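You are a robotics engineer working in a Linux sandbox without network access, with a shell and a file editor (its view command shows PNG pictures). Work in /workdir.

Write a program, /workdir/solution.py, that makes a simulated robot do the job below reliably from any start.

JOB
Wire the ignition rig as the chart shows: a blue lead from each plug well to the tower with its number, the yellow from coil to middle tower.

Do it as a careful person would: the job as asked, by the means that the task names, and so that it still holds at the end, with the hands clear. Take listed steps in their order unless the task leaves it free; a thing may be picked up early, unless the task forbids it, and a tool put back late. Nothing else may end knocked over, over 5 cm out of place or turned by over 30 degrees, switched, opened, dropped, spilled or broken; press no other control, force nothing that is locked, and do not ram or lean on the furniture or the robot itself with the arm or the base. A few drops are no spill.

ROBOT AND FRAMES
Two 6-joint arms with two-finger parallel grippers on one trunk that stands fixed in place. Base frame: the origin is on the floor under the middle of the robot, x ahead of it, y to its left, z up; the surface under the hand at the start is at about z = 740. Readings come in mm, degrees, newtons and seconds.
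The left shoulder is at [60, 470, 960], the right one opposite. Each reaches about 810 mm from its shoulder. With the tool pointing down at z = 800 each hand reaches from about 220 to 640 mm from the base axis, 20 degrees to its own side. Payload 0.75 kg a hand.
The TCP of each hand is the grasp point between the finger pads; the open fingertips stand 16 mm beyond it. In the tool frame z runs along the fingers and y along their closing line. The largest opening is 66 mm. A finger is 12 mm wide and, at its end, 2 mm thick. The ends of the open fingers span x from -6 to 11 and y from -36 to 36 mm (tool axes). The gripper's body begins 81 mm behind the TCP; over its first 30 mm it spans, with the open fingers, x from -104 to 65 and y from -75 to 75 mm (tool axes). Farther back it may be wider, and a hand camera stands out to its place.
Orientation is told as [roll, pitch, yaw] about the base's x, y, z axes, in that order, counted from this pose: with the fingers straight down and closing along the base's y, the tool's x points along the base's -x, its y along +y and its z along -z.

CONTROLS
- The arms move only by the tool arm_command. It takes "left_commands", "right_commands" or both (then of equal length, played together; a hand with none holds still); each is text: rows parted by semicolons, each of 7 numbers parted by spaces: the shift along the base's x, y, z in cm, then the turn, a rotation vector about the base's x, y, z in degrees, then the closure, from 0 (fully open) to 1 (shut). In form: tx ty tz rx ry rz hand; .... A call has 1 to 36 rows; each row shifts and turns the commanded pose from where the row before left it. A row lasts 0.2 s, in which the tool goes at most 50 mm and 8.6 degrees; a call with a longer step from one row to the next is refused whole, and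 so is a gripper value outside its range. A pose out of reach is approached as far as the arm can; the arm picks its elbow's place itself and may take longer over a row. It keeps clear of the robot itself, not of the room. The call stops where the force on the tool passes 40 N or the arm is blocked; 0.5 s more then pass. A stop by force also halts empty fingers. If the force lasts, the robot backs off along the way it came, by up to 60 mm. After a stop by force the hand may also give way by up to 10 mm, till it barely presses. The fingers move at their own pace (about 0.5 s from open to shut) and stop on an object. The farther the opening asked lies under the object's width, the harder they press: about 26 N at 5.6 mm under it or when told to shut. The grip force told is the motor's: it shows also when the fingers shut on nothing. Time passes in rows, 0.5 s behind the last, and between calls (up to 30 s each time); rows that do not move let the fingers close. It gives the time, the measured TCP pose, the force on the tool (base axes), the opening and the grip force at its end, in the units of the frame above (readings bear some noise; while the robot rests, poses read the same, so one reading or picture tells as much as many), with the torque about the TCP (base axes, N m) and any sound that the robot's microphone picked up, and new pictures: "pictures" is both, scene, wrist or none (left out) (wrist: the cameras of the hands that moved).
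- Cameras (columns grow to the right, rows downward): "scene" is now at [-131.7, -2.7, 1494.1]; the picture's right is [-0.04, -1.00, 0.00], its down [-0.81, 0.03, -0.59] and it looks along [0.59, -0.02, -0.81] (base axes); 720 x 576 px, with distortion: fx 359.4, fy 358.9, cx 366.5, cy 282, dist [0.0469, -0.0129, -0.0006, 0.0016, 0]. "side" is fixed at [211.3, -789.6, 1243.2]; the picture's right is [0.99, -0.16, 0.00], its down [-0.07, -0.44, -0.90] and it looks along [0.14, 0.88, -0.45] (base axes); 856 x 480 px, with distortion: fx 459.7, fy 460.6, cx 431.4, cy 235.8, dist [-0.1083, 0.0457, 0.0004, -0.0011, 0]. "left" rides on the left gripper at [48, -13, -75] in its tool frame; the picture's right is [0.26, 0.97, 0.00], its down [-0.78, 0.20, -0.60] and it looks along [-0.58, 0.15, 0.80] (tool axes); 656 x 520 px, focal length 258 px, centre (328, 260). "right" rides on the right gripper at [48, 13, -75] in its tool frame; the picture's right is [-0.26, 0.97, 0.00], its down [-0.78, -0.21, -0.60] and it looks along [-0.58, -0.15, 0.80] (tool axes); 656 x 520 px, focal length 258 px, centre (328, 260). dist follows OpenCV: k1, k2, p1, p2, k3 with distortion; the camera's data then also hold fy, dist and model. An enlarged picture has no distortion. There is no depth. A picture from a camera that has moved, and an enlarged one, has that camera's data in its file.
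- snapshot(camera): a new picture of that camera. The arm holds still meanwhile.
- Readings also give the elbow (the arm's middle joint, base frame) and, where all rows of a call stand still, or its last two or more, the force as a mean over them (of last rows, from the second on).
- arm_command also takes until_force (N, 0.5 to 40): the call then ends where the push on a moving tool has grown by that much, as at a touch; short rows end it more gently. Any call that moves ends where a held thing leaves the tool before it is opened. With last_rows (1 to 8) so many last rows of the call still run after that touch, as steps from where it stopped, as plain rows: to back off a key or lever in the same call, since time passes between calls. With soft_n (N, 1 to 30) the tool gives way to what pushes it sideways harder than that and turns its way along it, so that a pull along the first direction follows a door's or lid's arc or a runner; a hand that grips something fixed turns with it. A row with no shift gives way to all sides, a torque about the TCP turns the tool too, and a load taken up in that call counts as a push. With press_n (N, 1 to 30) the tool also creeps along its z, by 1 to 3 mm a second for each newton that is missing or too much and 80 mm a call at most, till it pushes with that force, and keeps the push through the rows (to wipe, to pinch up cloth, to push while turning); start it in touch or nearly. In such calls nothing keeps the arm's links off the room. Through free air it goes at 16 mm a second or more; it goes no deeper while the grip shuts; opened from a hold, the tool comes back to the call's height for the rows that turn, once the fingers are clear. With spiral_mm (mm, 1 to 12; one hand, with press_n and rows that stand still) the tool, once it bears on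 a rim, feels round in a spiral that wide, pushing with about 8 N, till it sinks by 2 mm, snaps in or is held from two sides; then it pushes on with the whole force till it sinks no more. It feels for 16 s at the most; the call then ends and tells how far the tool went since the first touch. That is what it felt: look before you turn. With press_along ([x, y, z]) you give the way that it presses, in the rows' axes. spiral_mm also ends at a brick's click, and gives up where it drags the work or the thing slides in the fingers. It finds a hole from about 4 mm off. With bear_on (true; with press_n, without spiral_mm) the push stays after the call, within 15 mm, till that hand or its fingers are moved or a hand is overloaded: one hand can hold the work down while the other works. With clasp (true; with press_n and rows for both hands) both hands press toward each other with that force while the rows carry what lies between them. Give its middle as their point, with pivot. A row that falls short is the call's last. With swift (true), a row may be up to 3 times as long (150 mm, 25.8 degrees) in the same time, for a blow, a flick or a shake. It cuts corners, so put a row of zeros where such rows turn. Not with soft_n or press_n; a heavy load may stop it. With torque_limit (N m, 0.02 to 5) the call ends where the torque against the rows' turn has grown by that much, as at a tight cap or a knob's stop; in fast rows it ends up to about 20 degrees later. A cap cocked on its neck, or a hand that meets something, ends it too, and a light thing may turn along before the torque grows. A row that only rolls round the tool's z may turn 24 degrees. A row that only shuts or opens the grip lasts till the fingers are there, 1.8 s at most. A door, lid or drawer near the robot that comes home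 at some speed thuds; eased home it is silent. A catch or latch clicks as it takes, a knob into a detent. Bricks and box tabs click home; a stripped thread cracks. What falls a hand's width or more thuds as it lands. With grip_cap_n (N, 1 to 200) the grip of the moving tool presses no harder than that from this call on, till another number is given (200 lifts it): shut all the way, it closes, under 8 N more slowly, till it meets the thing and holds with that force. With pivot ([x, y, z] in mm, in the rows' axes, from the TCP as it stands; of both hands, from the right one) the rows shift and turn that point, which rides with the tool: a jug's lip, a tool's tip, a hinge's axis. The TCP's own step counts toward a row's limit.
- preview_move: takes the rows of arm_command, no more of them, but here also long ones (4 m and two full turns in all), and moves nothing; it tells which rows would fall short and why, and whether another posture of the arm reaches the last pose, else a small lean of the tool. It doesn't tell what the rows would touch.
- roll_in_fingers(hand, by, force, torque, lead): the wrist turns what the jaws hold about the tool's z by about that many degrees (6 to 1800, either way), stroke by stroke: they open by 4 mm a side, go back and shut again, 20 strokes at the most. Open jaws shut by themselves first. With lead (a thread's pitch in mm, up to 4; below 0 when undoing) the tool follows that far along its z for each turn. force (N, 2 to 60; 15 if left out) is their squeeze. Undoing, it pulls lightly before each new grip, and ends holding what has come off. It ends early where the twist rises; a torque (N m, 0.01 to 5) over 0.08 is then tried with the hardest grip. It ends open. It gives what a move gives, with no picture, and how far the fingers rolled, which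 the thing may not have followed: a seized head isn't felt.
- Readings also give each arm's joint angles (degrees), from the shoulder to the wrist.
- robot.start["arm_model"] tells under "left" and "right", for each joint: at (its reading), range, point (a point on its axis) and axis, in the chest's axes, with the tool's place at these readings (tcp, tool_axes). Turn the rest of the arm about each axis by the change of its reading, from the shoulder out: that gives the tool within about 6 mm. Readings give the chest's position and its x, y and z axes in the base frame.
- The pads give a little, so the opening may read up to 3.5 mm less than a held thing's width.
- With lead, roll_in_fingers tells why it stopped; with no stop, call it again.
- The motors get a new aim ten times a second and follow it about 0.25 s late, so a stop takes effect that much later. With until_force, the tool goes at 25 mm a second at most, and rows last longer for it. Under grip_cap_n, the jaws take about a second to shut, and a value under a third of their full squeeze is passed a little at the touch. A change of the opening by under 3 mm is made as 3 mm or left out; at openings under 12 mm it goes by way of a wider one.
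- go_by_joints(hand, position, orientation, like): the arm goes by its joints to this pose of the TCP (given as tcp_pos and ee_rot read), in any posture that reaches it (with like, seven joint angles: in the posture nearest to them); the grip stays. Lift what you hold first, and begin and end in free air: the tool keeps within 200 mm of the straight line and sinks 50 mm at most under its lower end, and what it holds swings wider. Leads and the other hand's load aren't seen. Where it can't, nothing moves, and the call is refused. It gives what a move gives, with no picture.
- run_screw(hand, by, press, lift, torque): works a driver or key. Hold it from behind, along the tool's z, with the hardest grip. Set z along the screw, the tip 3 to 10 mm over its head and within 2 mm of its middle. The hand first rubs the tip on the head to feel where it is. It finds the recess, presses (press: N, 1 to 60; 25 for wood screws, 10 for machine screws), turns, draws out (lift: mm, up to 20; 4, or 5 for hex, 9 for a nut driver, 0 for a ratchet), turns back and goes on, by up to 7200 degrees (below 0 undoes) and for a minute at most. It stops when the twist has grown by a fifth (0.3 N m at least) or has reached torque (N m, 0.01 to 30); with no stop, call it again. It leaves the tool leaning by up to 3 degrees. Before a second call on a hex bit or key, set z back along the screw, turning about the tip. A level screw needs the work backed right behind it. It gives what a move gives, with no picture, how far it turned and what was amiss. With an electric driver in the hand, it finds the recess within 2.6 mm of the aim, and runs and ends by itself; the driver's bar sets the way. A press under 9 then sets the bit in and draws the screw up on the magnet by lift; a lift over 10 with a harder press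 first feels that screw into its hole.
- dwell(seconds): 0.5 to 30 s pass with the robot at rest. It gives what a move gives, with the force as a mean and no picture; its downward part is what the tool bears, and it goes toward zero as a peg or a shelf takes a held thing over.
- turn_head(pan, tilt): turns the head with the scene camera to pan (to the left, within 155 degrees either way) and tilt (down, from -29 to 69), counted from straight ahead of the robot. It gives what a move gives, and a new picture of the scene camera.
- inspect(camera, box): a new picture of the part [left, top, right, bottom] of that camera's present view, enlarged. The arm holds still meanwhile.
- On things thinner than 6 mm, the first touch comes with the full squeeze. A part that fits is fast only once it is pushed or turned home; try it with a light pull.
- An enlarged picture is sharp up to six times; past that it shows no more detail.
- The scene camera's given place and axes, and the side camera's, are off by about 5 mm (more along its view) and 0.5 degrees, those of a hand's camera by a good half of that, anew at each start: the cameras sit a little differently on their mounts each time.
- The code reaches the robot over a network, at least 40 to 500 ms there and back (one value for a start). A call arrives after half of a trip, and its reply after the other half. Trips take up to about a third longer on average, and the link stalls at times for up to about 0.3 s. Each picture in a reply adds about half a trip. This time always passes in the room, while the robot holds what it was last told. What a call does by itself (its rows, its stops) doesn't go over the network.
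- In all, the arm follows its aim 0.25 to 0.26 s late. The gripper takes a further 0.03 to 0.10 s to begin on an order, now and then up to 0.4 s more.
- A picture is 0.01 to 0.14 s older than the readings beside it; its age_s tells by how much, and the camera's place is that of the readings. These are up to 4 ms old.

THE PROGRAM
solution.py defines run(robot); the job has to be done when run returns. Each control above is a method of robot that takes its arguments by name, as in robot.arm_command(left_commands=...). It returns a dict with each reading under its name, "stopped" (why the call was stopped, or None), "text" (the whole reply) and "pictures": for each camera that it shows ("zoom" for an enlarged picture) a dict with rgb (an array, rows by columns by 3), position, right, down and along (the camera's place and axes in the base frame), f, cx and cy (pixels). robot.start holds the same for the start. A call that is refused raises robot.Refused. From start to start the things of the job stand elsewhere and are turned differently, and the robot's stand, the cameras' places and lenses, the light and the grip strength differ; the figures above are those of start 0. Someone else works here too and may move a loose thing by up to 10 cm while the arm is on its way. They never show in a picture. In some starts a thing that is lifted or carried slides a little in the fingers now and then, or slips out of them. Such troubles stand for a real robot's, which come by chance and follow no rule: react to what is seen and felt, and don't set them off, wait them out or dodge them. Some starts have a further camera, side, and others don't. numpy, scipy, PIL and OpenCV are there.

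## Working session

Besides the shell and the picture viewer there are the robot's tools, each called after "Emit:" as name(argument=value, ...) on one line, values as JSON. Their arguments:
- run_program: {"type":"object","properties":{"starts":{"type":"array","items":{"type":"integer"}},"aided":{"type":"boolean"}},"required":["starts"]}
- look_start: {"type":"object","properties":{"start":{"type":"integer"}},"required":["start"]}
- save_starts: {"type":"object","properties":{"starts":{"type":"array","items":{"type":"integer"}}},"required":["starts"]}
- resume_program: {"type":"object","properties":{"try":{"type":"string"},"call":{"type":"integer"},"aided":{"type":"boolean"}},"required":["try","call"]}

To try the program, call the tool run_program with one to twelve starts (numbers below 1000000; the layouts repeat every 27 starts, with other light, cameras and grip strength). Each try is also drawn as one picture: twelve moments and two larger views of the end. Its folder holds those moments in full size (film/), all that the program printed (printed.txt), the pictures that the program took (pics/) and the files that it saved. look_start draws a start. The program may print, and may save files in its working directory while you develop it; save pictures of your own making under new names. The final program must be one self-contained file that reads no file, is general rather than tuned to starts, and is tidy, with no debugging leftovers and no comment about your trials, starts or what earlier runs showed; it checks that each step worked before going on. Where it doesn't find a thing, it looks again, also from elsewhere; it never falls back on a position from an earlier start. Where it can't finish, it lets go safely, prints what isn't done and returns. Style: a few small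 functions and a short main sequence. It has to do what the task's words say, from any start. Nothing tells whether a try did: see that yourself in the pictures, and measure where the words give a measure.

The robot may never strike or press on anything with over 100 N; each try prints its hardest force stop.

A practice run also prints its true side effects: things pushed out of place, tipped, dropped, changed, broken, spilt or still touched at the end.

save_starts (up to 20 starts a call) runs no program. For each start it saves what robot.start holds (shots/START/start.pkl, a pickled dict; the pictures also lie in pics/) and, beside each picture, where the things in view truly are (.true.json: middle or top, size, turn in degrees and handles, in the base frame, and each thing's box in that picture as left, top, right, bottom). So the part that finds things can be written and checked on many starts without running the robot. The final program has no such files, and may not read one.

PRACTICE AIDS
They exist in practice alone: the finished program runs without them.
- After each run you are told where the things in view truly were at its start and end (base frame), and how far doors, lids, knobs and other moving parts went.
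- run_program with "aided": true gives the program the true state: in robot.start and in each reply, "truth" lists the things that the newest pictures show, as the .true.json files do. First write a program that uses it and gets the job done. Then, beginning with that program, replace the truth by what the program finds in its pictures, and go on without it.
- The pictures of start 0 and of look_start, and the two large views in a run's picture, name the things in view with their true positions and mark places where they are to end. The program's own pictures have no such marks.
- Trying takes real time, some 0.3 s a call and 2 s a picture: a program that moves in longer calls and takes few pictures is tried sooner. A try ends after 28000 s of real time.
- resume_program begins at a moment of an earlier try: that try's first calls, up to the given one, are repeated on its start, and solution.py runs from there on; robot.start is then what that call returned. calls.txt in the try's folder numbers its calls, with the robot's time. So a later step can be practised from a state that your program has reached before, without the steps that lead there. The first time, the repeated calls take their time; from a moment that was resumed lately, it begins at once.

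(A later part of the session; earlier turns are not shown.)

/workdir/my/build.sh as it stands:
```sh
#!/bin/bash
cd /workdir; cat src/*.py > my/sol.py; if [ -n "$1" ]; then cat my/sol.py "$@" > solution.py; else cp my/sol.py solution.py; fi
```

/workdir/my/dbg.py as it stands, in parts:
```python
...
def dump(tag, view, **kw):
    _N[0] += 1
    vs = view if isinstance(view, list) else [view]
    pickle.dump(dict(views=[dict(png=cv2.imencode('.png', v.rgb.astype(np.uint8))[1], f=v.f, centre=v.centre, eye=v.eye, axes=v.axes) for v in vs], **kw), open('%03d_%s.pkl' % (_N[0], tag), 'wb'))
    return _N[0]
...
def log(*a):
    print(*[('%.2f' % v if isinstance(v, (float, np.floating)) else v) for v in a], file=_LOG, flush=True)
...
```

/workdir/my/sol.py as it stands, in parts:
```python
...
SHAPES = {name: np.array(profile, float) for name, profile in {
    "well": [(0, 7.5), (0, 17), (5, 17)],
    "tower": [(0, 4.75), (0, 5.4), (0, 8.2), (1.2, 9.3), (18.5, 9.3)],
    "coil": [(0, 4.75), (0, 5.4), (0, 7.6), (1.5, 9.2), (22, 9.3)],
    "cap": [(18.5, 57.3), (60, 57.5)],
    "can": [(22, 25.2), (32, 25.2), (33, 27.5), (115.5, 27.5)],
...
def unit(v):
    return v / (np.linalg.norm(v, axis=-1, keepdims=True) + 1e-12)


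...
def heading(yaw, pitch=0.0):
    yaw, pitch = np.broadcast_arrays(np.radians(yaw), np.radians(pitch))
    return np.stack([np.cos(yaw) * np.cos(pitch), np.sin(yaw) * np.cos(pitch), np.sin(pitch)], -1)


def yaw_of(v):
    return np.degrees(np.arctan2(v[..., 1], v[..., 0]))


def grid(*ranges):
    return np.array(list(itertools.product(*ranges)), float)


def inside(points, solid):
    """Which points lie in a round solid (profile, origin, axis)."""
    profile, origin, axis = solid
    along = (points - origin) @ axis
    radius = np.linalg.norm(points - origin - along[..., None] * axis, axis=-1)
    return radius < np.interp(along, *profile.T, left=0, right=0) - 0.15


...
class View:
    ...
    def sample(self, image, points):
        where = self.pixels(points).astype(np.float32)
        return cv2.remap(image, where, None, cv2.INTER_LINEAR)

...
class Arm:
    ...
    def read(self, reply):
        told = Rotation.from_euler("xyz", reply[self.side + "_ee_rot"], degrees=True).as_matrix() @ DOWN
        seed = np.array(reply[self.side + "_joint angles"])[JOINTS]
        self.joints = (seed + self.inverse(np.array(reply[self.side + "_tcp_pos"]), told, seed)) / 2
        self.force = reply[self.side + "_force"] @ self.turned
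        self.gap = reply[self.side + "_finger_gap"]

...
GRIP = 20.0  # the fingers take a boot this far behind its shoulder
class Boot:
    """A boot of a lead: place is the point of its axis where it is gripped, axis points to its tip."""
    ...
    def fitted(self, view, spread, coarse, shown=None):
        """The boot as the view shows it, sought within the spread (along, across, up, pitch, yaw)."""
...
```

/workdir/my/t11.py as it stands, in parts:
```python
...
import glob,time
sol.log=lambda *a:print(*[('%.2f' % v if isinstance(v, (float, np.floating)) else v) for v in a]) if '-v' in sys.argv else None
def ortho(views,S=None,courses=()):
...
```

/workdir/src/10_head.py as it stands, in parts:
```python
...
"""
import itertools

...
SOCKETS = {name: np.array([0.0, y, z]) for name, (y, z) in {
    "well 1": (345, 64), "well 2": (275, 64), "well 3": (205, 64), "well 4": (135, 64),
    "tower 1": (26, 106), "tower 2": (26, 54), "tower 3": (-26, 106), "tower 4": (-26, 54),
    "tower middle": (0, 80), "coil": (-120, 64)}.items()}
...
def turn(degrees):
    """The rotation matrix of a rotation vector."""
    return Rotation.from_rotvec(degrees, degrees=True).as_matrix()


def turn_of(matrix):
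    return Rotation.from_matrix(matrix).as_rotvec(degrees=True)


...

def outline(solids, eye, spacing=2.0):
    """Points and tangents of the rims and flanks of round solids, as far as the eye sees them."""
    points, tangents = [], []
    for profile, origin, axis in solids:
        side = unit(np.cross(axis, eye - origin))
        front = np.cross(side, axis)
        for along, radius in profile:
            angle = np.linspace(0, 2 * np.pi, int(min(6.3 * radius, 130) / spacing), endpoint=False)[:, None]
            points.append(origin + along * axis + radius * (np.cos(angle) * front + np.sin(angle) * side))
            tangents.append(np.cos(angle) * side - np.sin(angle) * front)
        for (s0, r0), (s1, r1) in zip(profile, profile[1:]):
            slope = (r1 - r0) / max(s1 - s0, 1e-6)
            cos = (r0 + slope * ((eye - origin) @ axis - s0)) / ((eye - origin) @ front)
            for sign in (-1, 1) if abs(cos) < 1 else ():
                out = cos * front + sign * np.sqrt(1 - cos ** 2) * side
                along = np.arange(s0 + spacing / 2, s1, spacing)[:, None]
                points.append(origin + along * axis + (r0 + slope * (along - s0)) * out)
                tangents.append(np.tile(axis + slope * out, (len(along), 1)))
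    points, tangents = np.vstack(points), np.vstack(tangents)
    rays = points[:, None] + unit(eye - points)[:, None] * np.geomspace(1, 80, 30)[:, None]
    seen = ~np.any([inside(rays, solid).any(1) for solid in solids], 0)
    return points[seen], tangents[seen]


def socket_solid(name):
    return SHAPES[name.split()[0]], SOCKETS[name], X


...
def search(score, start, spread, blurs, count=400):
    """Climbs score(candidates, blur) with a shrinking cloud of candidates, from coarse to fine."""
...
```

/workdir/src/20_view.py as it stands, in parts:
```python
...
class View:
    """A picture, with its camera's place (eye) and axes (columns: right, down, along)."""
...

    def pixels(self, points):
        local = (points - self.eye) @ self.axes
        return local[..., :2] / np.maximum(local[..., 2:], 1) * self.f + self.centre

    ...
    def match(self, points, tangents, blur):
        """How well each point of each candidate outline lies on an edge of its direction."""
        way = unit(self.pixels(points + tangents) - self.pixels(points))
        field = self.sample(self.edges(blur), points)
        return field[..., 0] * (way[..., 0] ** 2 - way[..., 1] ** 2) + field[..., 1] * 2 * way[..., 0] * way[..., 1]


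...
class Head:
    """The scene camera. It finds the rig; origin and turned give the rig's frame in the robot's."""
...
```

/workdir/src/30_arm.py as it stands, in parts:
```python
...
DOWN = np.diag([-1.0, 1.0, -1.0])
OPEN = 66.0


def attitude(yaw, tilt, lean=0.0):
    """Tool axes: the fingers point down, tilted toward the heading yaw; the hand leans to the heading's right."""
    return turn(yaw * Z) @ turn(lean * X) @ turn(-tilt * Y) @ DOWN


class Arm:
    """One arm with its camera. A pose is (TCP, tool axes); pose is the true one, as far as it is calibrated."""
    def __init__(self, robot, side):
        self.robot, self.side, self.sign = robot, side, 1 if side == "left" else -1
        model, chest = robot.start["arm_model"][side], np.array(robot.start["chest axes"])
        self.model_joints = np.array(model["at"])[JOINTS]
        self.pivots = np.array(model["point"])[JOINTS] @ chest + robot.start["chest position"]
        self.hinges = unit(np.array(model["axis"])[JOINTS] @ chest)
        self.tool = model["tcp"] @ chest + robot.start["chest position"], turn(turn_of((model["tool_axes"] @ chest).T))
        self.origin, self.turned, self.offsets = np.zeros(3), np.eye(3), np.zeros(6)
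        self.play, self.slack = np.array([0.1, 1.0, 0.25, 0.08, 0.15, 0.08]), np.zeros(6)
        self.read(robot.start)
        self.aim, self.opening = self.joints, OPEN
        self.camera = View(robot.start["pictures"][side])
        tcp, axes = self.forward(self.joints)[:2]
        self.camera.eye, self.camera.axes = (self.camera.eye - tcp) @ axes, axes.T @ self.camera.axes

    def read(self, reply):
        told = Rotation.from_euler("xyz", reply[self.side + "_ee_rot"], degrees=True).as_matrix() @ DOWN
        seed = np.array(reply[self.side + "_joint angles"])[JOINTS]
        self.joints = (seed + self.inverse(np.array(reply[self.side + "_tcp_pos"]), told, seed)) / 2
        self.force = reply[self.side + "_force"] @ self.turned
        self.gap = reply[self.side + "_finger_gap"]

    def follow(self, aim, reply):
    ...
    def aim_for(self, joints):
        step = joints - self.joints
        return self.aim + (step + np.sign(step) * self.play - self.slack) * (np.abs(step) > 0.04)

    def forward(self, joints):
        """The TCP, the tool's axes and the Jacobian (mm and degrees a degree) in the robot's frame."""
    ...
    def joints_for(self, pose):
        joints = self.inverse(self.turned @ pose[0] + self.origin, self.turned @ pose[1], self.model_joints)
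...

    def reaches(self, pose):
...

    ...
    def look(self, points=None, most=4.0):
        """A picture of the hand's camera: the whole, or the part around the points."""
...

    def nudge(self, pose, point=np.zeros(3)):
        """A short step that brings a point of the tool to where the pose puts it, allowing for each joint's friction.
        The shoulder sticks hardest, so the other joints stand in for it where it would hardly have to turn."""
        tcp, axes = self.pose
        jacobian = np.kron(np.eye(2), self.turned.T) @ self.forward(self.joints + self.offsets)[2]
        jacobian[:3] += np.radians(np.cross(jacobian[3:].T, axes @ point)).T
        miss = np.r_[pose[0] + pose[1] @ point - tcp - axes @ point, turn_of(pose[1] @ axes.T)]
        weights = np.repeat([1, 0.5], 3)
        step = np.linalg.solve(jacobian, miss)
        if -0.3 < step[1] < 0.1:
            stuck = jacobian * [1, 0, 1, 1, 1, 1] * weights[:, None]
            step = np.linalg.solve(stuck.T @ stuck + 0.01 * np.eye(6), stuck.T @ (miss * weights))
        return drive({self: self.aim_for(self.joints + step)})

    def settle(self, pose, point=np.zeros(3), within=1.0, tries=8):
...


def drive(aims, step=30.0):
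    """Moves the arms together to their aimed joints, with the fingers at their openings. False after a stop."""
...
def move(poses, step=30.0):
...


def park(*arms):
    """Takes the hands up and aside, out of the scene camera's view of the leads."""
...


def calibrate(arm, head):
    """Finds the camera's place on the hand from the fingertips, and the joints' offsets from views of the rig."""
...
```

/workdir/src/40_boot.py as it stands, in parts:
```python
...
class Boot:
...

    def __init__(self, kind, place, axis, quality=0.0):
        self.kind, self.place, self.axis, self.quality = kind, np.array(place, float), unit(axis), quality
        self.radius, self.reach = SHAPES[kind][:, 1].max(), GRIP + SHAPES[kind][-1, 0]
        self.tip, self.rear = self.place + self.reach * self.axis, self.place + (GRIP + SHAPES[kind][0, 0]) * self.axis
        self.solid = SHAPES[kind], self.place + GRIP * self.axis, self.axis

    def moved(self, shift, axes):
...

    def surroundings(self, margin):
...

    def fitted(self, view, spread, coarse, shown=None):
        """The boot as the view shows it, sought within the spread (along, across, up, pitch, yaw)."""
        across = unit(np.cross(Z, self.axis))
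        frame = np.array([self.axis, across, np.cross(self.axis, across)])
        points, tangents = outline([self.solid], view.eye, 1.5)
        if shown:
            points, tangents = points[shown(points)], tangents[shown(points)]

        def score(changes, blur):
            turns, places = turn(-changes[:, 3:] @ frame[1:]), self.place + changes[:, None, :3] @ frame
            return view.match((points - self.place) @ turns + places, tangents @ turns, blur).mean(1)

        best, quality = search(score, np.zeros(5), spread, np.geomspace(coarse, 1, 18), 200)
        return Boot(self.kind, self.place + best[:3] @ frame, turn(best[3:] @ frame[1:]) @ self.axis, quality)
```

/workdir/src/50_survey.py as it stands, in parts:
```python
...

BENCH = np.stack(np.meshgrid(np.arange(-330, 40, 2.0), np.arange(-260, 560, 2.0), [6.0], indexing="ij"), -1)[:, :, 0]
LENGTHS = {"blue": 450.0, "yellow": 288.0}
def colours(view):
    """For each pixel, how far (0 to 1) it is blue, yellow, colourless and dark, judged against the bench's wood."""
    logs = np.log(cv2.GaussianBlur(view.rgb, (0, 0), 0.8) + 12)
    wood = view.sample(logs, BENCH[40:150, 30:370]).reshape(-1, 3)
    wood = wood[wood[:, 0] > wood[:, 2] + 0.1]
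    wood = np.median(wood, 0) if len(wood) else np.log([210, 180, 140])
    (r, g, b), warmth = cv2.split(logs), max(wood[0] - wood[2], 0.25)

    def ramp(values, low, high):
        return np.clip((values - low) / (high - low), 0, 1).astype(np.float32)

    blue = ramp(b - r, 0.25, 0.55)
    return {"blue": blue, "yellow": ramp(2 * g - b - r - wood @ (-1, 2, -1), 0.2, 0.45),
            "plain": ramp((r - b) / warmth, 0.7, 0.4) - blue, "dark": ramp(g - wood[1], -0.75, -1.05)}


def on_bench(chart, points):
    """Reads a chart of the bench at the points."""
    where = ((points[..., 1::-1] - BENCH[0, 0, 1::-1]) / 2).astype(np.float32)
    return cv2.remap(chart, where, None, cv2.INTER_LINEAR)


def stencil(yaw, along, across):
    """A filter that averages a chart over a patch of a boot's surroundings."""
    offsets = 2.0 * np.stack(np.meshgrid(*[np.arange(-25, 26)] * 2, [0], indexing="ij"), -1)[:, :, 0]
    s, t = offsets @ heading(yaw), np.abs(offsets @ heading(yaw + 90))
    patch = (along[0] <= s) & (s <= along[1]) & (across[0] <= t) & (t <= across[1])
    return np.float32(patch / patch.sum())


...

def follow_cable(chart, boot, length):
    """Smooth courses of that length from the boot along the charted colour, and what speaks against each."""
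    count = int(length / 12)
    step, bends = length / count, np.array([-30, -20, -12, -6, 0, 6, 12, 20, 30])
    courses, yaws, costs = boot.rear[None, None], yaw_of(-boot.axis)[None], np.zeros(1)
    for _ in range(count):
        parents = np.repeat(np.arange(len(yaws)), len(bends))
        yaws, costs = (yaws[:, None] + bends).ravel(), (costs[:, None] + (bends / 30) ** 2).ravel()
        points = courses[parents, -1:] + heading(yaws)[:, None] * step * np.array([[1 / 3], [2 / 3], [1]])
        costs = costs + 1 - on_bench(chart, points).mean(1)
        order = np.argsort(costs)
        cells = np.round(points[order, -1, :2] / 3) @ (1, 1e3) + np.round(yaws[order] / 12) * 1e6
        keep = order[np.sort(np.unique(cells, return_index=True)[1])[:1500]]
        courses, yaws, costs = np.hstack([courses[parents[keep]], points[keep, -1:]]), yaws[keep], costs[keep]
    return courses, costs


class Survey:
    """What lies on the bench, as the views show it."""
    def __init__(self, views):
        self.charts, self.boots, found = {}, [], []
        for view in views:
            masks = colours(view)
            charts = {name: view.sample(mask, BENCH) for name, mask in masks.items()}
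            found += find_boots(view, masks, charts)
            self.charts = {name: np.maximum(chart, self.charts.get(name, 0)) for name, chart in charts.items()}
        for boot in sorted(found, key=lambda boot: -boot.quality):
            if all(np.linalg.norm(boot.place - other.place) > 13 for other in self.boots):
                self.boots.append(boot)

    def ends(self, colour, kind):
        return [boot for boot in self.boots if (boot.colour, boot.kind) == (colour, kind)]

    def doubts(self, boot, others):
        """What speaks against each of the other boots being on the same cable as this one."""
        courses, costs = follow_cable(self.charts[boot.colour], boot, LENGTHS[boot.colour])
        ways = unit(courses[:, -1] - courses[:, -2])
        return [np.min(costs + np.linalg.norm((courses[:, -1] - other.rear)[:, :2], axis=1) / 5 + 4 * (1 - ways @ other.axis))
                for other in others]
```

View /workdir/my/a.png

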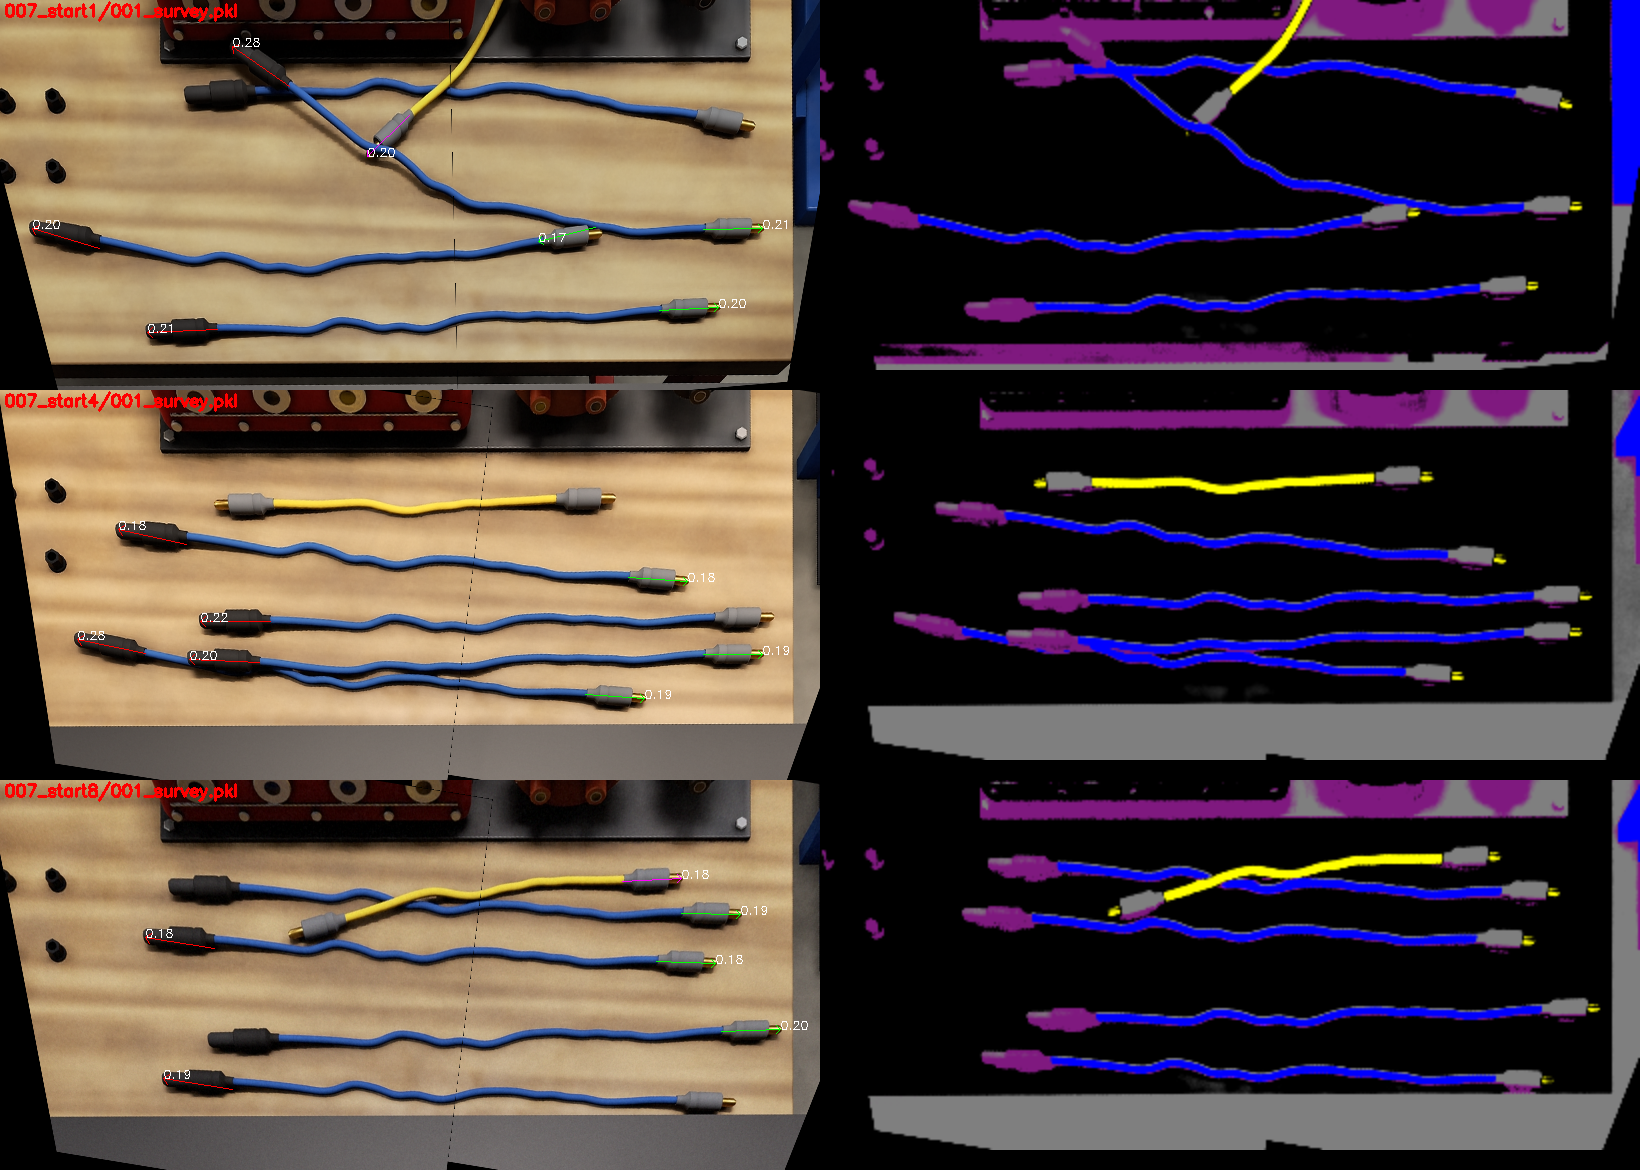

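```bash
cd /workdir && python3 - <<'E'
s=open('src/50_survey.py').read()
a=s.index("    blue = ramp(b - r");b=s.index("def on_bench")
s=s[:a]+'''    blue, dark = ramp(b - r, 0.25, 0.55), ramp(g - wood[1], -0.75, -1.05)
    plain = ramp((r - b) / warmth, 0.7, 0.4) - blue
    return {"blue": blue, "yellow": ramp(2 * g - b - r - wood @ (-1, 2, -1), 0.2, 0.45),
            "black": plain * dark, "gray": plain * (1 - dark)}


'''+s[b:]
s=s.replace("blue, yellow, colourless and dark","blue, yellow, black and gray")
a=s.index("def stencil");b=s.index("def follow_cable")
s=s[:a]+'''def likeness(charts, cable, kind, yaw):
    """For each place of the bench, how much it looks like a boot of that heading with its cable behind it."""
    offsets = 2 * grid(range(-26, 27), range(-26, 27), [0]).reshape(53, 53, 3)
    along, across = offsets @ heading(yaw) - GRIP, np.abs(offsets @ heading(yaw + 90))
    body = np.uint8(across < np.interp(along, *SHAPES[kind].T, left=0, right=0) * (kind == "black" or along < 0))
    around = cv2.dilate(body, np.ones((7, 7))) - cv2.dilate(body, np.ones((3, 3)))
    behind = (-64 < along) & (along < -45) & (across < 2)
    body, around, behind = (cv2.filter2D(chart, -1, np.float32(patch / patch.sum()))
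                            for chart, patch in ((charts[kind], body), (charts[kind], around), (cable, behind)))
    return (body - around) * behind


def find_boots(view, charts):
    cable = cv2.morphologyEx(np.maximum(charts["blue"], charts["yellow"]), cv2.MORPH_TOPHAT, np.ones((11, 11)))
    cable = cv2.dilate(cable, np.ones((3, 3)))
    choices = list(itertools.product(("black", "gray"), range(0, 360, 8)))
    scores = np.array([likeness(charts, cable, *choice) for choice in choices]) * (BENCH[..., 0] < -8)
    found = []
    while scores.max() > 0.3 and len(found) < 16:
        choice, i, j = np.unravel_index(scores.argmax(), scores.shape)
        kind, yaw = choices[choice]
        boot = Boot(kind, BENCH[i, j] + 3 * unit(view.eye - BENCH[i, j]), heading(yaw)).fitted(view, [2, 1.5, 0.3, 2, 4], 2)
        log('  cand', kind, boot.place, '%.0f' % yaw_of(boot.axis), scores.max(), boot.quality)  # DEBUG
        boot.quality += scores.max()
        behind = (boot.rear - np.arange(2, 16)[:, None] * boot.axis)[None]
        boot.colour = max(LENGTHS, key=lambda colour: on_bench(charts[colour], behind).mean())
        found.append(boot)
        alike = np.array([heading(other) @ boot.axis > 0 for _, other in choices])
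        scores[alike] *= np.linalg.norm(BENCH - BENCH[i, j], axis=-1) > 15
    return found


'''+s[b:]
s=s.replace('''            masks = colours(view)
            charts = {name: view.sample(mask, BENCH) for name, mask in masks.items()}
            found += find_boots(view, masks, charts)''','''            charts = {name: view.sample(mask, BENCH) for name, mask in colours(view).items()}
            found += find_boots(view, charts)''')
s=s.replace('''            if all(np.linalg.norm(boot.place - other.place) > 13 for other in self.boots):''','''            core = np.linspace(boot.rear, boot.tip, 10)
            if boot.quality > 0.55 and sum(inside(core, other.solid).sum() for other in self.boots) < 4:''')
s=s.replace("np.arange(-260, 560, 2.0)","np.arange(-250, 560, 2.0)")
open('src/50_survey.py','w').write(s)
E
my/build.sh; python3 my/t11.py -v runs/007_start[148]/001_survey.pkl | cut -c3-
```

```text
cand gray [ -55.5 -159.8    8.3] -94 0.93 0.15
cand gray [-169.1 -167.2    8.3] -90 0.88 0.21
cand gray [-175.5   -5.8    8.5] -77 0.86 0.17
cand gray [-249.4 -123.4    8.4] -87 0.84 0.23
cand gray [-173.8  -11.9    8.5] 105 0.80 0.17
cand gray [ -55.4 -155.9    8.2] 80 0.65 0.10
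cand gray [-163.9 -161.1    8.3] 87 0.61 0.12
cand gray [-247.1 -119.1    8.4] 97 0.55 0.10
cand gray [ -53.6 -146.3    8.3] -95 0.48 0.12
cand gray [-64.5 161.3   8.3] 136 0.47 0.07
cand gray [-169.9 -154.5    8.2] -78 0.46 0.14
cand gray [-173.6    8.6    8.6] -83 0.44 0.13
cand gray [-173.1  -13.3    8.6] 103 0.44 0.16
cand gray [-250.2 -110.2    8.4] -76 0.43 0.14
cand gray [-69.6 159.6   8.4] 10 0.41 0.02
cand gray [-52.  145.3   8.4] 136 0.34 0.10
cand gray [-72.3 167.5   8.3] 135 0.91 0.20
cand black [-177.3  482.3    8.4] 80 0.86 0.25
cand black [-270.6  366.6    8.6] 92 0.84 0.21
cand gray [-68.1 165.6   8.3] -49 0.73 0.14
cand black [-39.  328.2   8.2] 97 0.67 0.16
cand black [-183.2  461.8    8.3] 69 0.65 0.12
cand black [-270.5  342.9    8.6] 86 0.58 0.08
cand gray [-57.  151.3   8.4] 131 0.46 0.12
cand black [-40.4 313.8   8.2] 90 0.45 0.02
cand black [-13.4 290.    8.3] 55 0.45 0.27
cand black [-21.9 277.9   8.4] 54 0.38 0.10
cand gray [-74.3 179.8   8.3] -98 0.33 0.08
cand gray [-78.  169.3   8.5] 48 0.31 0.08
cand black [-269.3  334.7    8.7] 86 0.30 0.06
ns/007_start1/001_survey.pkl 4 4 1 [[2.7, 26.3, 18.9, 40.6], [27.9, 2.0, 32.9, 40.6], [16.5, 27.5, 8.9, 4.2], [13.0, 33.1, 1.5, 13.5]] 4.9 0.5
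cand gray [-46.1 -19.3   8.3] -85 0.92 0.14
cand gray [-129.3  -92.5    8.4] -94 0.90 0.18
cand gray [-167.7 -177.1    8.2] -89 0.88 0.19
cand gray [-204.7 -167.4    8.4] -90 0.87 0.20
cand gray [-246.3  -49.9    8.6] -94 0.85 0.19
cand gray [-122.8  -89.     8.6] 81 0.65 0.07
cand gray [-240.2  -46.     8.7] 81 0.64 0.07
cand gray [-44.4 -14.6   8.5] 88 0.63 0.11
cand gray [-166.2 -172.2    8.5] 97 0.62 0.09
cand gray [-199.3 -162.4    8.5] 85 0.61 0.09
cand gray [-50.   -6.1   8.4] -76 0.48 0.10
cand gray [-168.5 -166.1    8.3] -77 0.45 0.14
cand gray [-205.5 -155.2    8.5] -79 0.45 0.10
cand gray [-127.6  -79.     8.4] -85 0.43 0.07
cand gray [-245.   -36.8    8.6] -85 0.42 0.06
cand gray [ -56.3 -240.7    8.2] 179 0.36 0.14
cand gray [-55.2 310.2   8.3] 89 0.95 0.19
cand black [-171.8  313.2    8.5] 90 0.76 0.23
cand black [-199.1  437.4    8.5] 79 0.75 0.29
cand black [-85.9 396.1   8.3] 85 0.70 0.24
cand gray [-49.  306.1   8.4] -85 0.67 0.12
cand black [-211.6  324.     8.6] 88 0.66 0.22
cand black [-202.4  422.     8.4] 73 0.62 0.13
cand black [-218.4  347.4    8.5] -99 0.62 0.12
cand black [-221.3  309.3    8.5] 88 0.59 0.09
cand black [-172.   290.     8.3] 83 0.57 0.12
cand black [-87.6 381.4   8.3] 78 0.55 0.08
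cand gray [-48.5 297.3   8.5] 89 0.46 0.14
cand black [-213.3  356.4    8.4] -107 0.42 0.12
cand black [-226.   290.4    8.5] 84 0.32 0.09
ns/007_start4/001_survey.pkl 5 4 2 [[193.1, 210.7, 209.9, 191.5], [26.5, 1.7, 7.7, 18.5], [8.1, 28.8, 32.0, 20.8], [27.1, 5.8, 2.7, 21.0], [18.9, 22.3, 19.4, 2.8]] 4.8 0.6
cand gray [-40.1 -86.8   8.3] -88 0.90 0.18
cand gray [ -74.  -145.7    8.3] -90 0.90 0.19
cand gray [-122.  -120.8    8.3] -91 0.86 0.18
cand gray [-190.7 -185.     8.3] -89 0.86 0.20
cand gray [-261.7 -139.2    8.5] -92 0.83 0.18
cand gray [-115.8 -118.1    8.5] 85 0.62 0.10
cand gray [ -67.  -142.4    8.4] 85 0.62 0.09
cand gray [-189.1 -180.8    8.4] 96 0.58 0.09
cand gray [-33.8 -82.6   8.5] 88 0.56 0.10
cand gray [-41.5 -74.1   8.3] -74 0.49 0.11
cand gray [ -52.5 -240.6    8.1] 179 0.49 0.12
cand gray [ -74.3 -133.8    8.2] -79 0.46 0.12
cand gray [-255.4 -134.6    8.6] 83 0.46 0.10
cand gray [-191.7 -172.9    8.3] -78 0.45 0.12
cand gray [-261.  -127.7    8.6] -82 0.43 0.10
cand gray [-114.5 -107.1    8.5] -92 0.42 0.12
cand gray [-85.8 238.4   8.3] 110 0.94 0.13
cand black [-242.1  350.1    8.6] 87 0.85 0.22
cand black [-200.4  304.8    8.6] 91 0.82 0.20
cand black [-100.1  368.8    8.4] 87 0.78 0.21
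cand black [-53.2 344.3   8.3] 82 0.72 0.16
cand gray [-79.9 235.    8.4] -66 0.67 0.12
cand black [-244.4  326.7    8.7] 80 0.63 0.09
cand black [-102.9  354.1    8.4] 77 0.59 0.07
cand black [-201.   282.3    8.5] 84 0.57 0.08
cand black [-56.1 328.    8.3] 86 0.56 0.09
cand gray [-89.4 248.3   8.4] -55 0.47 0.11
cand gray [-75.3 218.5   8.6] 109 0.44 0.10
cand gray [-292.6  115.1    8.7] 168 0.35 0.04
ns/007_start8/001_survey.pkl 4 5 2 [[2.6, 17.0, 21.3, 31.3, 54.0], [11.4, 2.4, 17.6, 22.8, 40.7], [26.7, 20.0, 2.9, 11.1, 38.5], [36.2, 26.4, 9.2, 5.3, 33.6]] 4.7 0.5
```

```bash
cd /workdir && python3 - <<'E'
s=open('src/50_survey.py').read()
a=s.index("        for boot in sorted(found");
s=s[:a]+'''        for boot in sorted(found, key=lambda boot: -boot.quality):
            if boot.quality > 0.65 and not any(boot.overlaps(other) for other in self.boots):
                self.boots.append(boot)
        dump('survey', views, boots=[b.__dict__ for b in self.boots])  # DEBUG

    def ends(self, colour, kind):
        return [boot for boot in self.boots if (boot.colour, boot.kind) == (colour, kind)]

    def courses(self, boot):
        chart = np.maximum(self.charts[boot.colour], 0.5 * np.max(list(self.charts.values()), 0))
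        return follow_cable(chart, boot, LENGTHS[boot.colour])

    def doubts(self, boot, others):
        """What speaks against each of the other boots being on the same cable as this one."""
        courses, costs = self.courses(boot)
        ways = unit(courses[:, -1] - courses[:, -2])
        return [np.min(costs + np.linalg.norm((courses[:, -1] - other.rear)[:, :2], axis=1) / 5 + 4 * (1 - ways @ other.axis))
                for other in others]

    def room(self, places, yaw):
        """How much free bench (mm, up to 16) a boot and the fingers would have around them at each place."""
        free = 2 * cv2.distanceTransform(np.uint8(sum(self.charts.values()) < 0.6), cv2.DIST_L2, 5)
        spots = places[:, None] + np.array([-22, -7, 7, 20, 33])[:, None] * heading(yaw)
        return np.minimum((on_bench(free, spots) - [-4, 6, 6, 0, -4]).min(1), 16)


'''
open('src/50_survey.py','w').write(s)
s=open('src/40_boot.py').read()
s=s.replace('''    def fitted(self, view, spread, coarse, shown=None):''','''    def overlaps(self, other):
        gaps = np.linspace(self.rear, self.tip, 10)[:, None] - np.linspace(other.rear, other.tip, 20)[3:-3]
        return (np.linalg.norm(gaps, axis=-1).min(1) < 13).sum() > 3

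    def fitted(self, view, spread, coarse, shown=None, squash=1.0):''')
s=s.replace('''        if shown:
''','''        points = points - (1 - squash) * np.outer((points - self.place) @ across, across)
        if shown:
''')
s=s.replace("def __init__(self, kind, place, axis, quality=0.0):\n","def __init__(self, kind, place, axis, quality=0.0):\n        self.colour = None\n")
open('src/40_boot.py','w').write(s)
s=open('src/10_head.py').read()
s=s.replace("def outline(solids, eye, spacing=2.0):","def outline(solids, eye, spacing=2.0, before=()):").replace("for solid in solids], 0)","for solid in (*solids, *before)], 0)")
open('src/10_head.py','w').write(s)
s=open('src/20_view.py').read()
s=s.replace('''    def pixels(self''','''    def within(self, pose):
        """The same view in the frame of a pose."""
        view = copy.copy(self)
        view.eye, view.axes = (self.eye - pose[0]) @ pose[1], pose[1].T @ self.axes
        return view

    def pixels(self''')
open('src/20_view.py','w').write(s)
s=open('src/10_head.py').read().replace("import itertools","import copy\nimport itertools");open('src/10_head.py','w').write(s)
s=open('src/30_arm.py').read()
s=s.replace('''        self.aim, self.opening = self.joints, OPEN
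        self.camera = View(robot.start["pictures"][side])
        tcp, axes = self.forward(self.joints)[:2]
        self.camera.eye, self.camera.axes = (self.camera.eye - tcp) @ axes, axes.T @ self.camera.axes
''','''        self.aim, self.opening, self.held = self.joints, OPEN, None
        self.camera = View(robot.start["pictures"][side]).within(self.pose)
''')
s=s.replace('''OPEN = 66.0
''','''OPEN = 66.0
STIFFNESS = np.array([2.6, 4.5, 4.3, 1.02, 2.6, 0.2])  # N m a degree
''')
s=s.replace('''        jacobian = np.kron(np.eye(2), self.turned.T) @ self.forward(self.joints + self.offsets)[2]
        jacobian[:3] += np.radians(np.cross(jacobian[3:].T, axes @ point)).T
''','''        jacobian = self.jacobian(point)
''')
s=s.replace('''    def nudge(self''','''    def shows(self, points):
        """Which points (in the tool's frame) the camera sees past or between the fingers."""
        eye, hidden = self.camera.eye, np.zeros(len(points), bool)
        for x, end in ((11, 12), (9, 16), (-1, 16), (-9, -30)):
            crossing = eye + (points - eye) * ((x - eye[0]) / (points[:, :1] - eye[0]))
            hidden |= (points[:, 0] < x) & (crossing[:, 2] < end) & (np.abs(crossing[:, 1]) > self.gap / 2 - 0.3)
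        return ~hidden

    def allows(self, pose):
        """Whether the robot would let the hand come as near to its own platform as the pose is."""
        rows = self.rows(self.aim_for(self.joints_for(pose)), 4)
        return not any("fall short" in key for key in self.robot.preview_move(**{self.side + "_commands": ";".join(rows)}))

    def jacobian(self, point):
        jacobian = np.kron(np.eye(2), self.turned.T) @ self.forward(self.joints + self.offsets)[2]
        jacobian[:3] += np.radians(np.cross(jacobian[3:].T, self.pose[1] @ point)).T
        return jacobian

    def grip(self, opening):
        self.opening = opening
        return drive({self: self.aim})

    def holds(self):
        if self.held and not (self.opening == 0 and 7 < self.gap < 2 * self.held.radius + 1):
            self.held = None
        return self.held is not None

    def holding(self, place, yaw, lean=0.0):
        """The pose that puts the held boot level at the place, with that heading."""
        axes = attitude(yaw, np.degrees(np.arcsin(self.held.axis[2])), lean)
        axes = turn(np.degrees(np.cross(axes @ self.held.axis, heading(yaw)))) @ axes
        return place - axes @ self.held.place, axes

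    def nudge(self''')
open('src/30_arm.py','w').write(s)
E
cat > src/60_handle.py <<'E'
# ---------------------------------------------------------------- taking, laying and plugging a boot

HIGH = 175.0  # the hands travel at this height
LEANS = range(-35, 36, 5)
RIG_BOXES = [((0, 90, 0), (200, 390, 132)), ((0, -37, 0), (200, 37, 117)), ((18, -60, 0), (200, 60, 139)),
             ((0, -150, 0), (200, -90, 94)), ((0, -190, -9), (200, 400, 2))]
FINGER = np.array([(-1, 1, 16), (9, 1, 16), (-5, 19, -10), (12, 19, -10), (-11, 42, -45), (16, 42, -45)])
PALM = np.vstack([grid((-20, 0, 20), (-75, 75), (-81, -111)), grid((-104, -75, -45, 70), (-30, 0, 30), [-81])])


def hand_points(opening):
    finger = FINGER + opening / 2 * Y
    return np.vstack([finger, finger * (1, -1, 1), PALM])


def clearance(pose, plugged):
    """How far the half open hand stays from the rig and the boots in it."""
    boxes = np.array(RIG_BOXES + [(SOCKETS[name] - (55, 10, 200), SOCKETS[name] + 10) for name in plugged], float)
    points = (pose[0] + hand_points(28) @ pose[1].T)[:, None]
    return np.maximum(boxes[:, 0] - points, points - boxes[:, 1]).max(2).min()


def straddle(boot, axes, opening, above):
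    """The pose at which the fingers are on both sides of a lying boot, their lowest corner that far above the bench."""
    lowest = ((hand_points(opening) - (3, 0, 16)) @ axes[2]).min()
    depth = min((boot.radius - above + lowest) / -axes[2, 2], 8)
    return boot.place - axes @ (3, 0, 16 - depth), axes


def grasp_axes(arm, boot, plugged, tilts=(20, 12, 28)):
    """The most upright way of holding the hand at the boot that is in reach and clear of the rig and the robot."""
    options = []
    for tilt, lean in itertools.product(tilts, LEANS):
        pose = straddle(boot, attitude(yaw_of(boot.axis), tilt, lean), 20, 0)
        gap = clearance(pose, plugged)
        if gap > 3:
            options.append((abs(lean) * (1 + tilt / 25) + abs(tilt - 20) / 2 + 3 * max(0, 10 - gap), pose))
    for _, (tcp, axes) in sorted(options, key=lambda option: option[0]):
        far = (arm.turned @ tcp + arm.origin)[0] + (PALM @ axes[0]).min() > 200
        if arm.reaches((tcp, axes)) and arm.reaches((tcp + 45 * Z, axes)) and (far or arm.allows((tcp - 3 * (X + Z), axes))):
            return axes
    return None


def overhead(arm, pose, height=HIGH):
    """The pose raised to that height, and drawn toward the shoulder as far as the reach asks."""
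    tcp = np.r_[pose[0][:2], height]
    inward = unit((arm.pivots[1] - arm.origin) @ arm.turned - tcp) * (1, 1, 0)
    return next((tcp + d * inward for d in range(0, 120, 15) if arm.reaches((tcp + d * inward, pose[1]))), tcp), pose[1]


def rise(*arms):
    move({arm: (arm.pose[0] + 15 * Z - 30 * arm.pose[1][:, 2], arm.pose[1]) for arm in arms}, 15)
    move({arm: overhead(arm, arm.pose, max(HIGH, arm.pose[0][2])) for arm in arms})


def let_go(*arms):
    for arm in arms:
        arm.opening, arm.held = 27.0, None
    drive({arm: arm.aim for arm in arms})
    rise(*arms)
    park(*arms)


def take(arm, boot, plugged):
    """Grips a boot where it lies, after a close look at it."""
    axes, arm.opening = grasp_axes(arm, boot, plugged), 2 * boot.radius + 10
    hover = straddle(boot, axes, arm.opening, 0)[0] + 42 * Z, axes
    move({arm: overhead(arm, hover)}, 45)
    move({arm: (hover[0] + 15 * Z - 8 * X * (clearance(hover, plugged) < 15), axes)})
    arm.settle(hover, within=4)
    view = arm.look(boot.surroundings(28))
    seen = boot.fitted(view, [5, 5, 3, 3, 6], 10).fitted(view, [2, 1, 2, 3, 2], 2)
    axes = grasp_axes(arm, seen, plugged) if seen.quality > 0.22 else None
    log('take', dump('take', view, b=seen.__dict__), arm.side, seen.kind, seen.place, 'off', seen.place - boot.place, 'yaw %.0f' % yaw_of(seen.axis), 'q', seen.quality, None if axes is None else axes[:, 2].round(2).tolist())  # DEBUG
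    if axes is not None:
        tcp = straddle(seen, axes, arm.opening, 1.5)[0]
        for height, within in ((20, 2), (8, 1.5), (0, 1.2)):
            arm.settle((tcp + height * Z, axes), 14 * Z, within, 3)
        arm.grip(2 * seen.radius + 1)
        arm.settle(straddle(seen, axes, 16, 1), 14 * Z, 1, 2)
        tcp, axes = arm.pose
        arm.grip(0)
        arm.held = Boot(seen.kind, (seen.place - tcp) @ axes * (1, 0, 1), seen.axis @ axes * (1, 0, 1))
        log('held', arm.held.place, arm.gap)  # DEBUG
    if not arm.holds():
        let_go(arm)
    return arm.holds()


def lay(places, plugged):
    """Lays the held boots down on the bench, each at its (place, yaw), and lets go."""
    poses = {}
    for arm, (place, yaw) in places.items():
        boot = Boot(arm.held.kind, np.r_[place[:2], arm.held.radius + 4], heading(yaw))
        axes = grasp_axes(arm, boot, plugged, [np.degrees(np.arcsin(arm.held.axis[2]))])
        poses[arm] = arm.holding(boot.place + 15 * Z, yaw) if axes is None else (boot.place - axes @ arm.held.place, axes)
    move({arm: overhead(arm, pose, 130) for arm, pose in poses.items()}, 20)
    for height in (25, 8, 0):
        move({arm: (tcp + height * Z, axes) for arm, (tcp, axes) in poses.items()}, 20)
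    let_go(*poses)


def sight(arm, name):
    """Looks between the fingers: notes how the boot sits in them, and gives the place where the socket is seen."""
    held, mouth = arm.held, SOCKETS[name]
    view = arm.look(np.vstack([*held.moved(*arm.pose).surroundings(12), mouth - 25 * Z]))
    squash = min(1, (arm.gap + 1.3) / (2 * held.radius))
    for spread, coarse in (([4, 0.7, 3, 7, 1.5], 8), ([1.5, 0.5, 1.5, 3, 1], 2)):
        held = held.fitted(view.within(arm.pose), spread, coarse, arm.shows, squash)
    tcp, axes = arm.pose
    points, tangents = outline([socket_solid(name)], view.eye, 0.8, [held.moved(tcp, axes).solid])
    shown = arm.shows((points - tcp) @ axes)
    shift, quality = search(lambda shifts, blur: view.match(points[shown] + shifts[:, None], tangents[shown], blur).mean(1),
                            np.zeros(3), [0.8, 2.5, 2.5], np.geomspace(6, 1, 12), 200)
    log('sight', dump('sight', view, h=held.__dict__, pose=arm.pose, pts=points[shown] + shift, gap=arm.gap, name=name, h0=arm.held.__dict__), name, 'held', held.place, 'tilt %.0f' % np.degrees(np.arcsin(held.axis[2])), 'dtip', held.tip - arm.held.tip, held.quality, 'socket', shift, quality)  # DEBUG
    arm.held = held
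    return mouth + shift


def facing(arm, tip):
    """The pose that points the held boot into the rig with its tip at that place, leaning as little as the reach allows."""
    home = tip * (0, 1, 1) - (GRIP - 15) * X
    lean = next((lean for lean in range(0, 40, 4) if arm.reaches(arm.holding(home, 0, -arm.sign * lean))), 40)
    return arm.holding(tip - arm.held.reach * X, 0, -arm.sign * lean)


def push_home(arm, mouth):
    """Enters the socket and pushes straight along it, harder and harder, till the boot snaps in."""
    tip, (tcp, axes) = arm.held.tip, facing(arm, mouth)
    arm.settle((tcp - 5 * X, axes), tip, 1.2, 4)
    arm.settle((tcp - 2.5 * X, axes), tip, 0.8, 3)
    free, slack, snapped = arm.aim - arm.joints, arm.slack, False
    for depth in (1, 3, 5):
        arm.nudge((tcp + depth * X, axes), tip)
    for force in (5, 9, 13, 17, 21, 25, 28, 31, 31):
        now = arm.held.moved(*arm.pose)
        log('push', force, now.tip - mouth, turn_of(arm.pose[1] @ axes.T))  # DEBUG
        if force > 13 and now.tip[0] < mouth[0] + 4:
            break
        straight = arm.joints_for((now.place - axes @ arm.held.place, axes))
        moving = drive({arm: straight + free + np.degrees(arm.jacobian(arm.held.place)[0]) * force / 1000 / STIFFNESS}, 10)
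        snapped = "snap" in arm.heard
        if snapped or not moving:
            break
    drive({arm: arm.joints + free - slack})
    arm.slack = np.zeros(6)
    log('pushed', snapped, force, arm.held.moved(*arm.pose).tip - mouth)  # DEBUG
    return snapped


def plug(arm, name):
    """Plugs the held boot into the socket and lets go of it. If it won't go in, the hand keeps it."""
    mouth = SOCKETS[name]
    move({arm: overhead(arm, facing(arm, mouth - 30 * X), mouth[2] + 70)}, 20)
    for offset in (0 * Z, 0 * Z, -1.7 * Z, 1.7 * Z):
        for back, within in ((26, 6), (11, 2.5)):
            if not arm.holds():
                return False
            arm.settle(facing(arm, mouth - back * X), arm.held.tip, within, 4)
        mouth = sight(arm, name)
        if push_home(arm, mouth + offset):
            let_go(arm)
            return True
    arm.settle(facing(arm, mouth - 30 * X), within=6)
    return False


E
cat > src/70_job.py <<'E'
# ---------------------------------------------------------------- the job

FRONT = -275.0  # here a lifted lead is clear of the loops of the plugged ones


class Job:
    def __init__(self, robot):
        self.left, self.right = self.arms = Arm(robot, "left"), Arm(robot, "right")
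        self.plugged, self.couples = set(), []
        park(*self.arms)
        self.head = Head(robot)
        log('head', self.head.origin, turn_of(self.head.turned), self.head.quality)  # DEBUG
        for arm in self.arms:
            calibrate(arm, self.head)
            rise(arm)
            park(arm)

    def survey(self):
        return Survey([self.head.look(grid((-305, 30), ys, [0])) for ys in ((-240, 190), (90, 520))])

    def blue_leads(self, survey):
        """The loose blue leads as (black boot, gray boot), those nearest to the rig first."""
        blacks, grays = survey.ends("blue", "black"), survey.ends("blue", "gray")
        doubts = np.array([survey.doubts(black, grays) for black in blacks]).reshape(len(blacks), len(grays))
        log('doubts', doubts.round(1).tolist())  # DEBUG
        leads = [(blacks[i], grays[j]) for i, j in zip(*linear_sum_assignment(np.minimum(doubts, 18))) if doubts[i, j] < 18]
        return sorted(leads, key=lambda lead: -lead[0].place[0] - lead[1].place[0])

    def lift(self, boots):
        """Takes the boots, one to a hand, and lifts them with their cable slack."""
        for arm, boot in boots.items():
            if not take(arm, boot, self.plugged):
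                for other in filter(Arm.holds, self.arms):
                    let_go(other)
                return False
        poses = {arm: (arm.pose[0] - 12 * boot.axis + 45 * Z, arm.pose[1]) for arm, boot in boots.items()}
        move(poses, 15)
        move({arm: overhead(arm, pose, 130) for arm, pose in poses.items()}, 20)
        return True

    def stage_yellow(self):
        survey = self.survey()
        boots = dict(zip(self.arms, sorted(survey.ends("yellow", "gray"), key=lambda boot: -boot.place[1])))
        far = min(240, 115 - self.head.origin[1])
        places = grid(range(-256, -211, 2), np.arange(far - 30, far + 1, 5), [0])
        first = places[np.argmax(survey.room(places, 90) - 0.03 * np.linalg.norm(places - (-235, far, 0), axis=1))]
        places = grid(range(-256, -170, 2), first[1] - np.arange(280, 321, 5), [0])
        second = places[np.argmax(survey.room(places, -90) - 0.03 * np.linalg.norm(places - first + 320 * Y, axis=1))]
        log('stage', first, second, survey.room(first[None], 90), survey.room(second[None], -90))  # DEBUG
        if self.lift(boots):
            lay({self.left: (first, 90), self.right: (second, -90)}, self.plugged)

    def wire_blue(self, number):
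        sockets = {self.right: f"tower {number}", self.left: f"well {number}"}
        boots = dict(zip(self.arms, self.blue_leads(self.survey())[0]))
        if not self.lift(boots):
            return
        tower = SOCKETS[sockets[self.right]]
        if self.plugged:
            middle = np.mean([arm.pose[0][1] for arm in self.arms])
            move({arm: arm.holding(np.array([FRONT, middle + 230 * arm.sign, HIGH]), 90 * arm.sign) for arm in self.arms}, 20)
        move({self.right: self.right.holding(np.array([-90, tower[1] - 20, HIGH]), 0),
              self.left: self.left.holding(np.array([-90, tower[1] + 340, HIGH]), 25)}, 20)
        for arm, name in sockets.items():
            if arm.holds() and plug(arm, name):
                self.plugged.add(name)

    def wire_yellow(self):
        arm = self.right
        for name in ("tower middle", "coil"):
            boot = max(self.survey().ends("yellow", "gray"), key=lambda boot: boot.place[1] * (1 if name != "coil" else -1))
            if self.lift({arm: boot}):
                if name != "coil":
                    move({arm: arm.holding(np.array([FRONT, boot.place[1] - 95, HIGH]), 80)}, 20)
                if plug(arm, name):
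                    self.plugged.add(name)


def run(robot):
    job = Job(robot)
    job.stage_yellow()
    for number in (2, 4):
        job.wire_blue(number)
    job.wire_yellow()
    for number in (1, 3):
        job.wire_blue(number)
    job.survey()  # DEBUG
    dump('rig', [job.head.look(grid((-60, 20), ys, (30, 120))) for ys in ((-150, 60), (100, 380))])  # DEBUG
    print(sorted(job.plugged))
E
sed -i "/log('  cand'/d" src/50_survey.py
python3 - <<'E'
s=open('/workdir/src/30_arm.py').read()
s=s.replace('''        self.gap = reply[self.side + "_finger_gap"]
''','''        self.gap, self.heard = reply[self.side + "_finger_gap"], str(reply.get("heard"))
''')
open('/workdir/src/30_arm.py','w').write(s)
E
my/build.sh my/dbg.py; python3 my/t11.py runs/007_start[148]/001_survey.pkl 2>&1 | tail -3; sed -i 's/^sol.log=/sol.dump=lambda *a,**k:0\nsol.log=/' my/t11.py;  python3 my/t11.py runs/007_start[148]/001_survey.pkl
```

```text
    dump('survey', views, boots=[b.__dict__ for b in self.boots])  # DEBUG
    ^^^^
NameError: name 'dump' is not defined
runs/007_start1/001_survey.pkl 4 4 1 [[2.4, 26.3, 18.8, 40.6], [27.7, 1.8, 32.8, 40.5], [15.9, 27.3, 8.6, 3.4], [12.9, 33.1, 1.5, 11.2]] 4.8 0.5
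runs/007_start4/001_survey.pkl 4 4 2 [[26.4, 1.6, 7.6, 18.9], [5.1, 25.8, 29.0, 18.8], [27.4, 5.8, 2.5, 21.0], [18.8, 22.0, 19.1, 2.4]] 4.8 0.5
runs/007_start8/001_survey.pkl 4 4 2 [[2.5, 16.9, 21.1, 31.1], [11.9, 2.6, 17.4, 22.3], [26.6, 19.7, 2.6, 10.9], [35.0, 25.0, 7.7, 4.4]] 4.7 0.5
```

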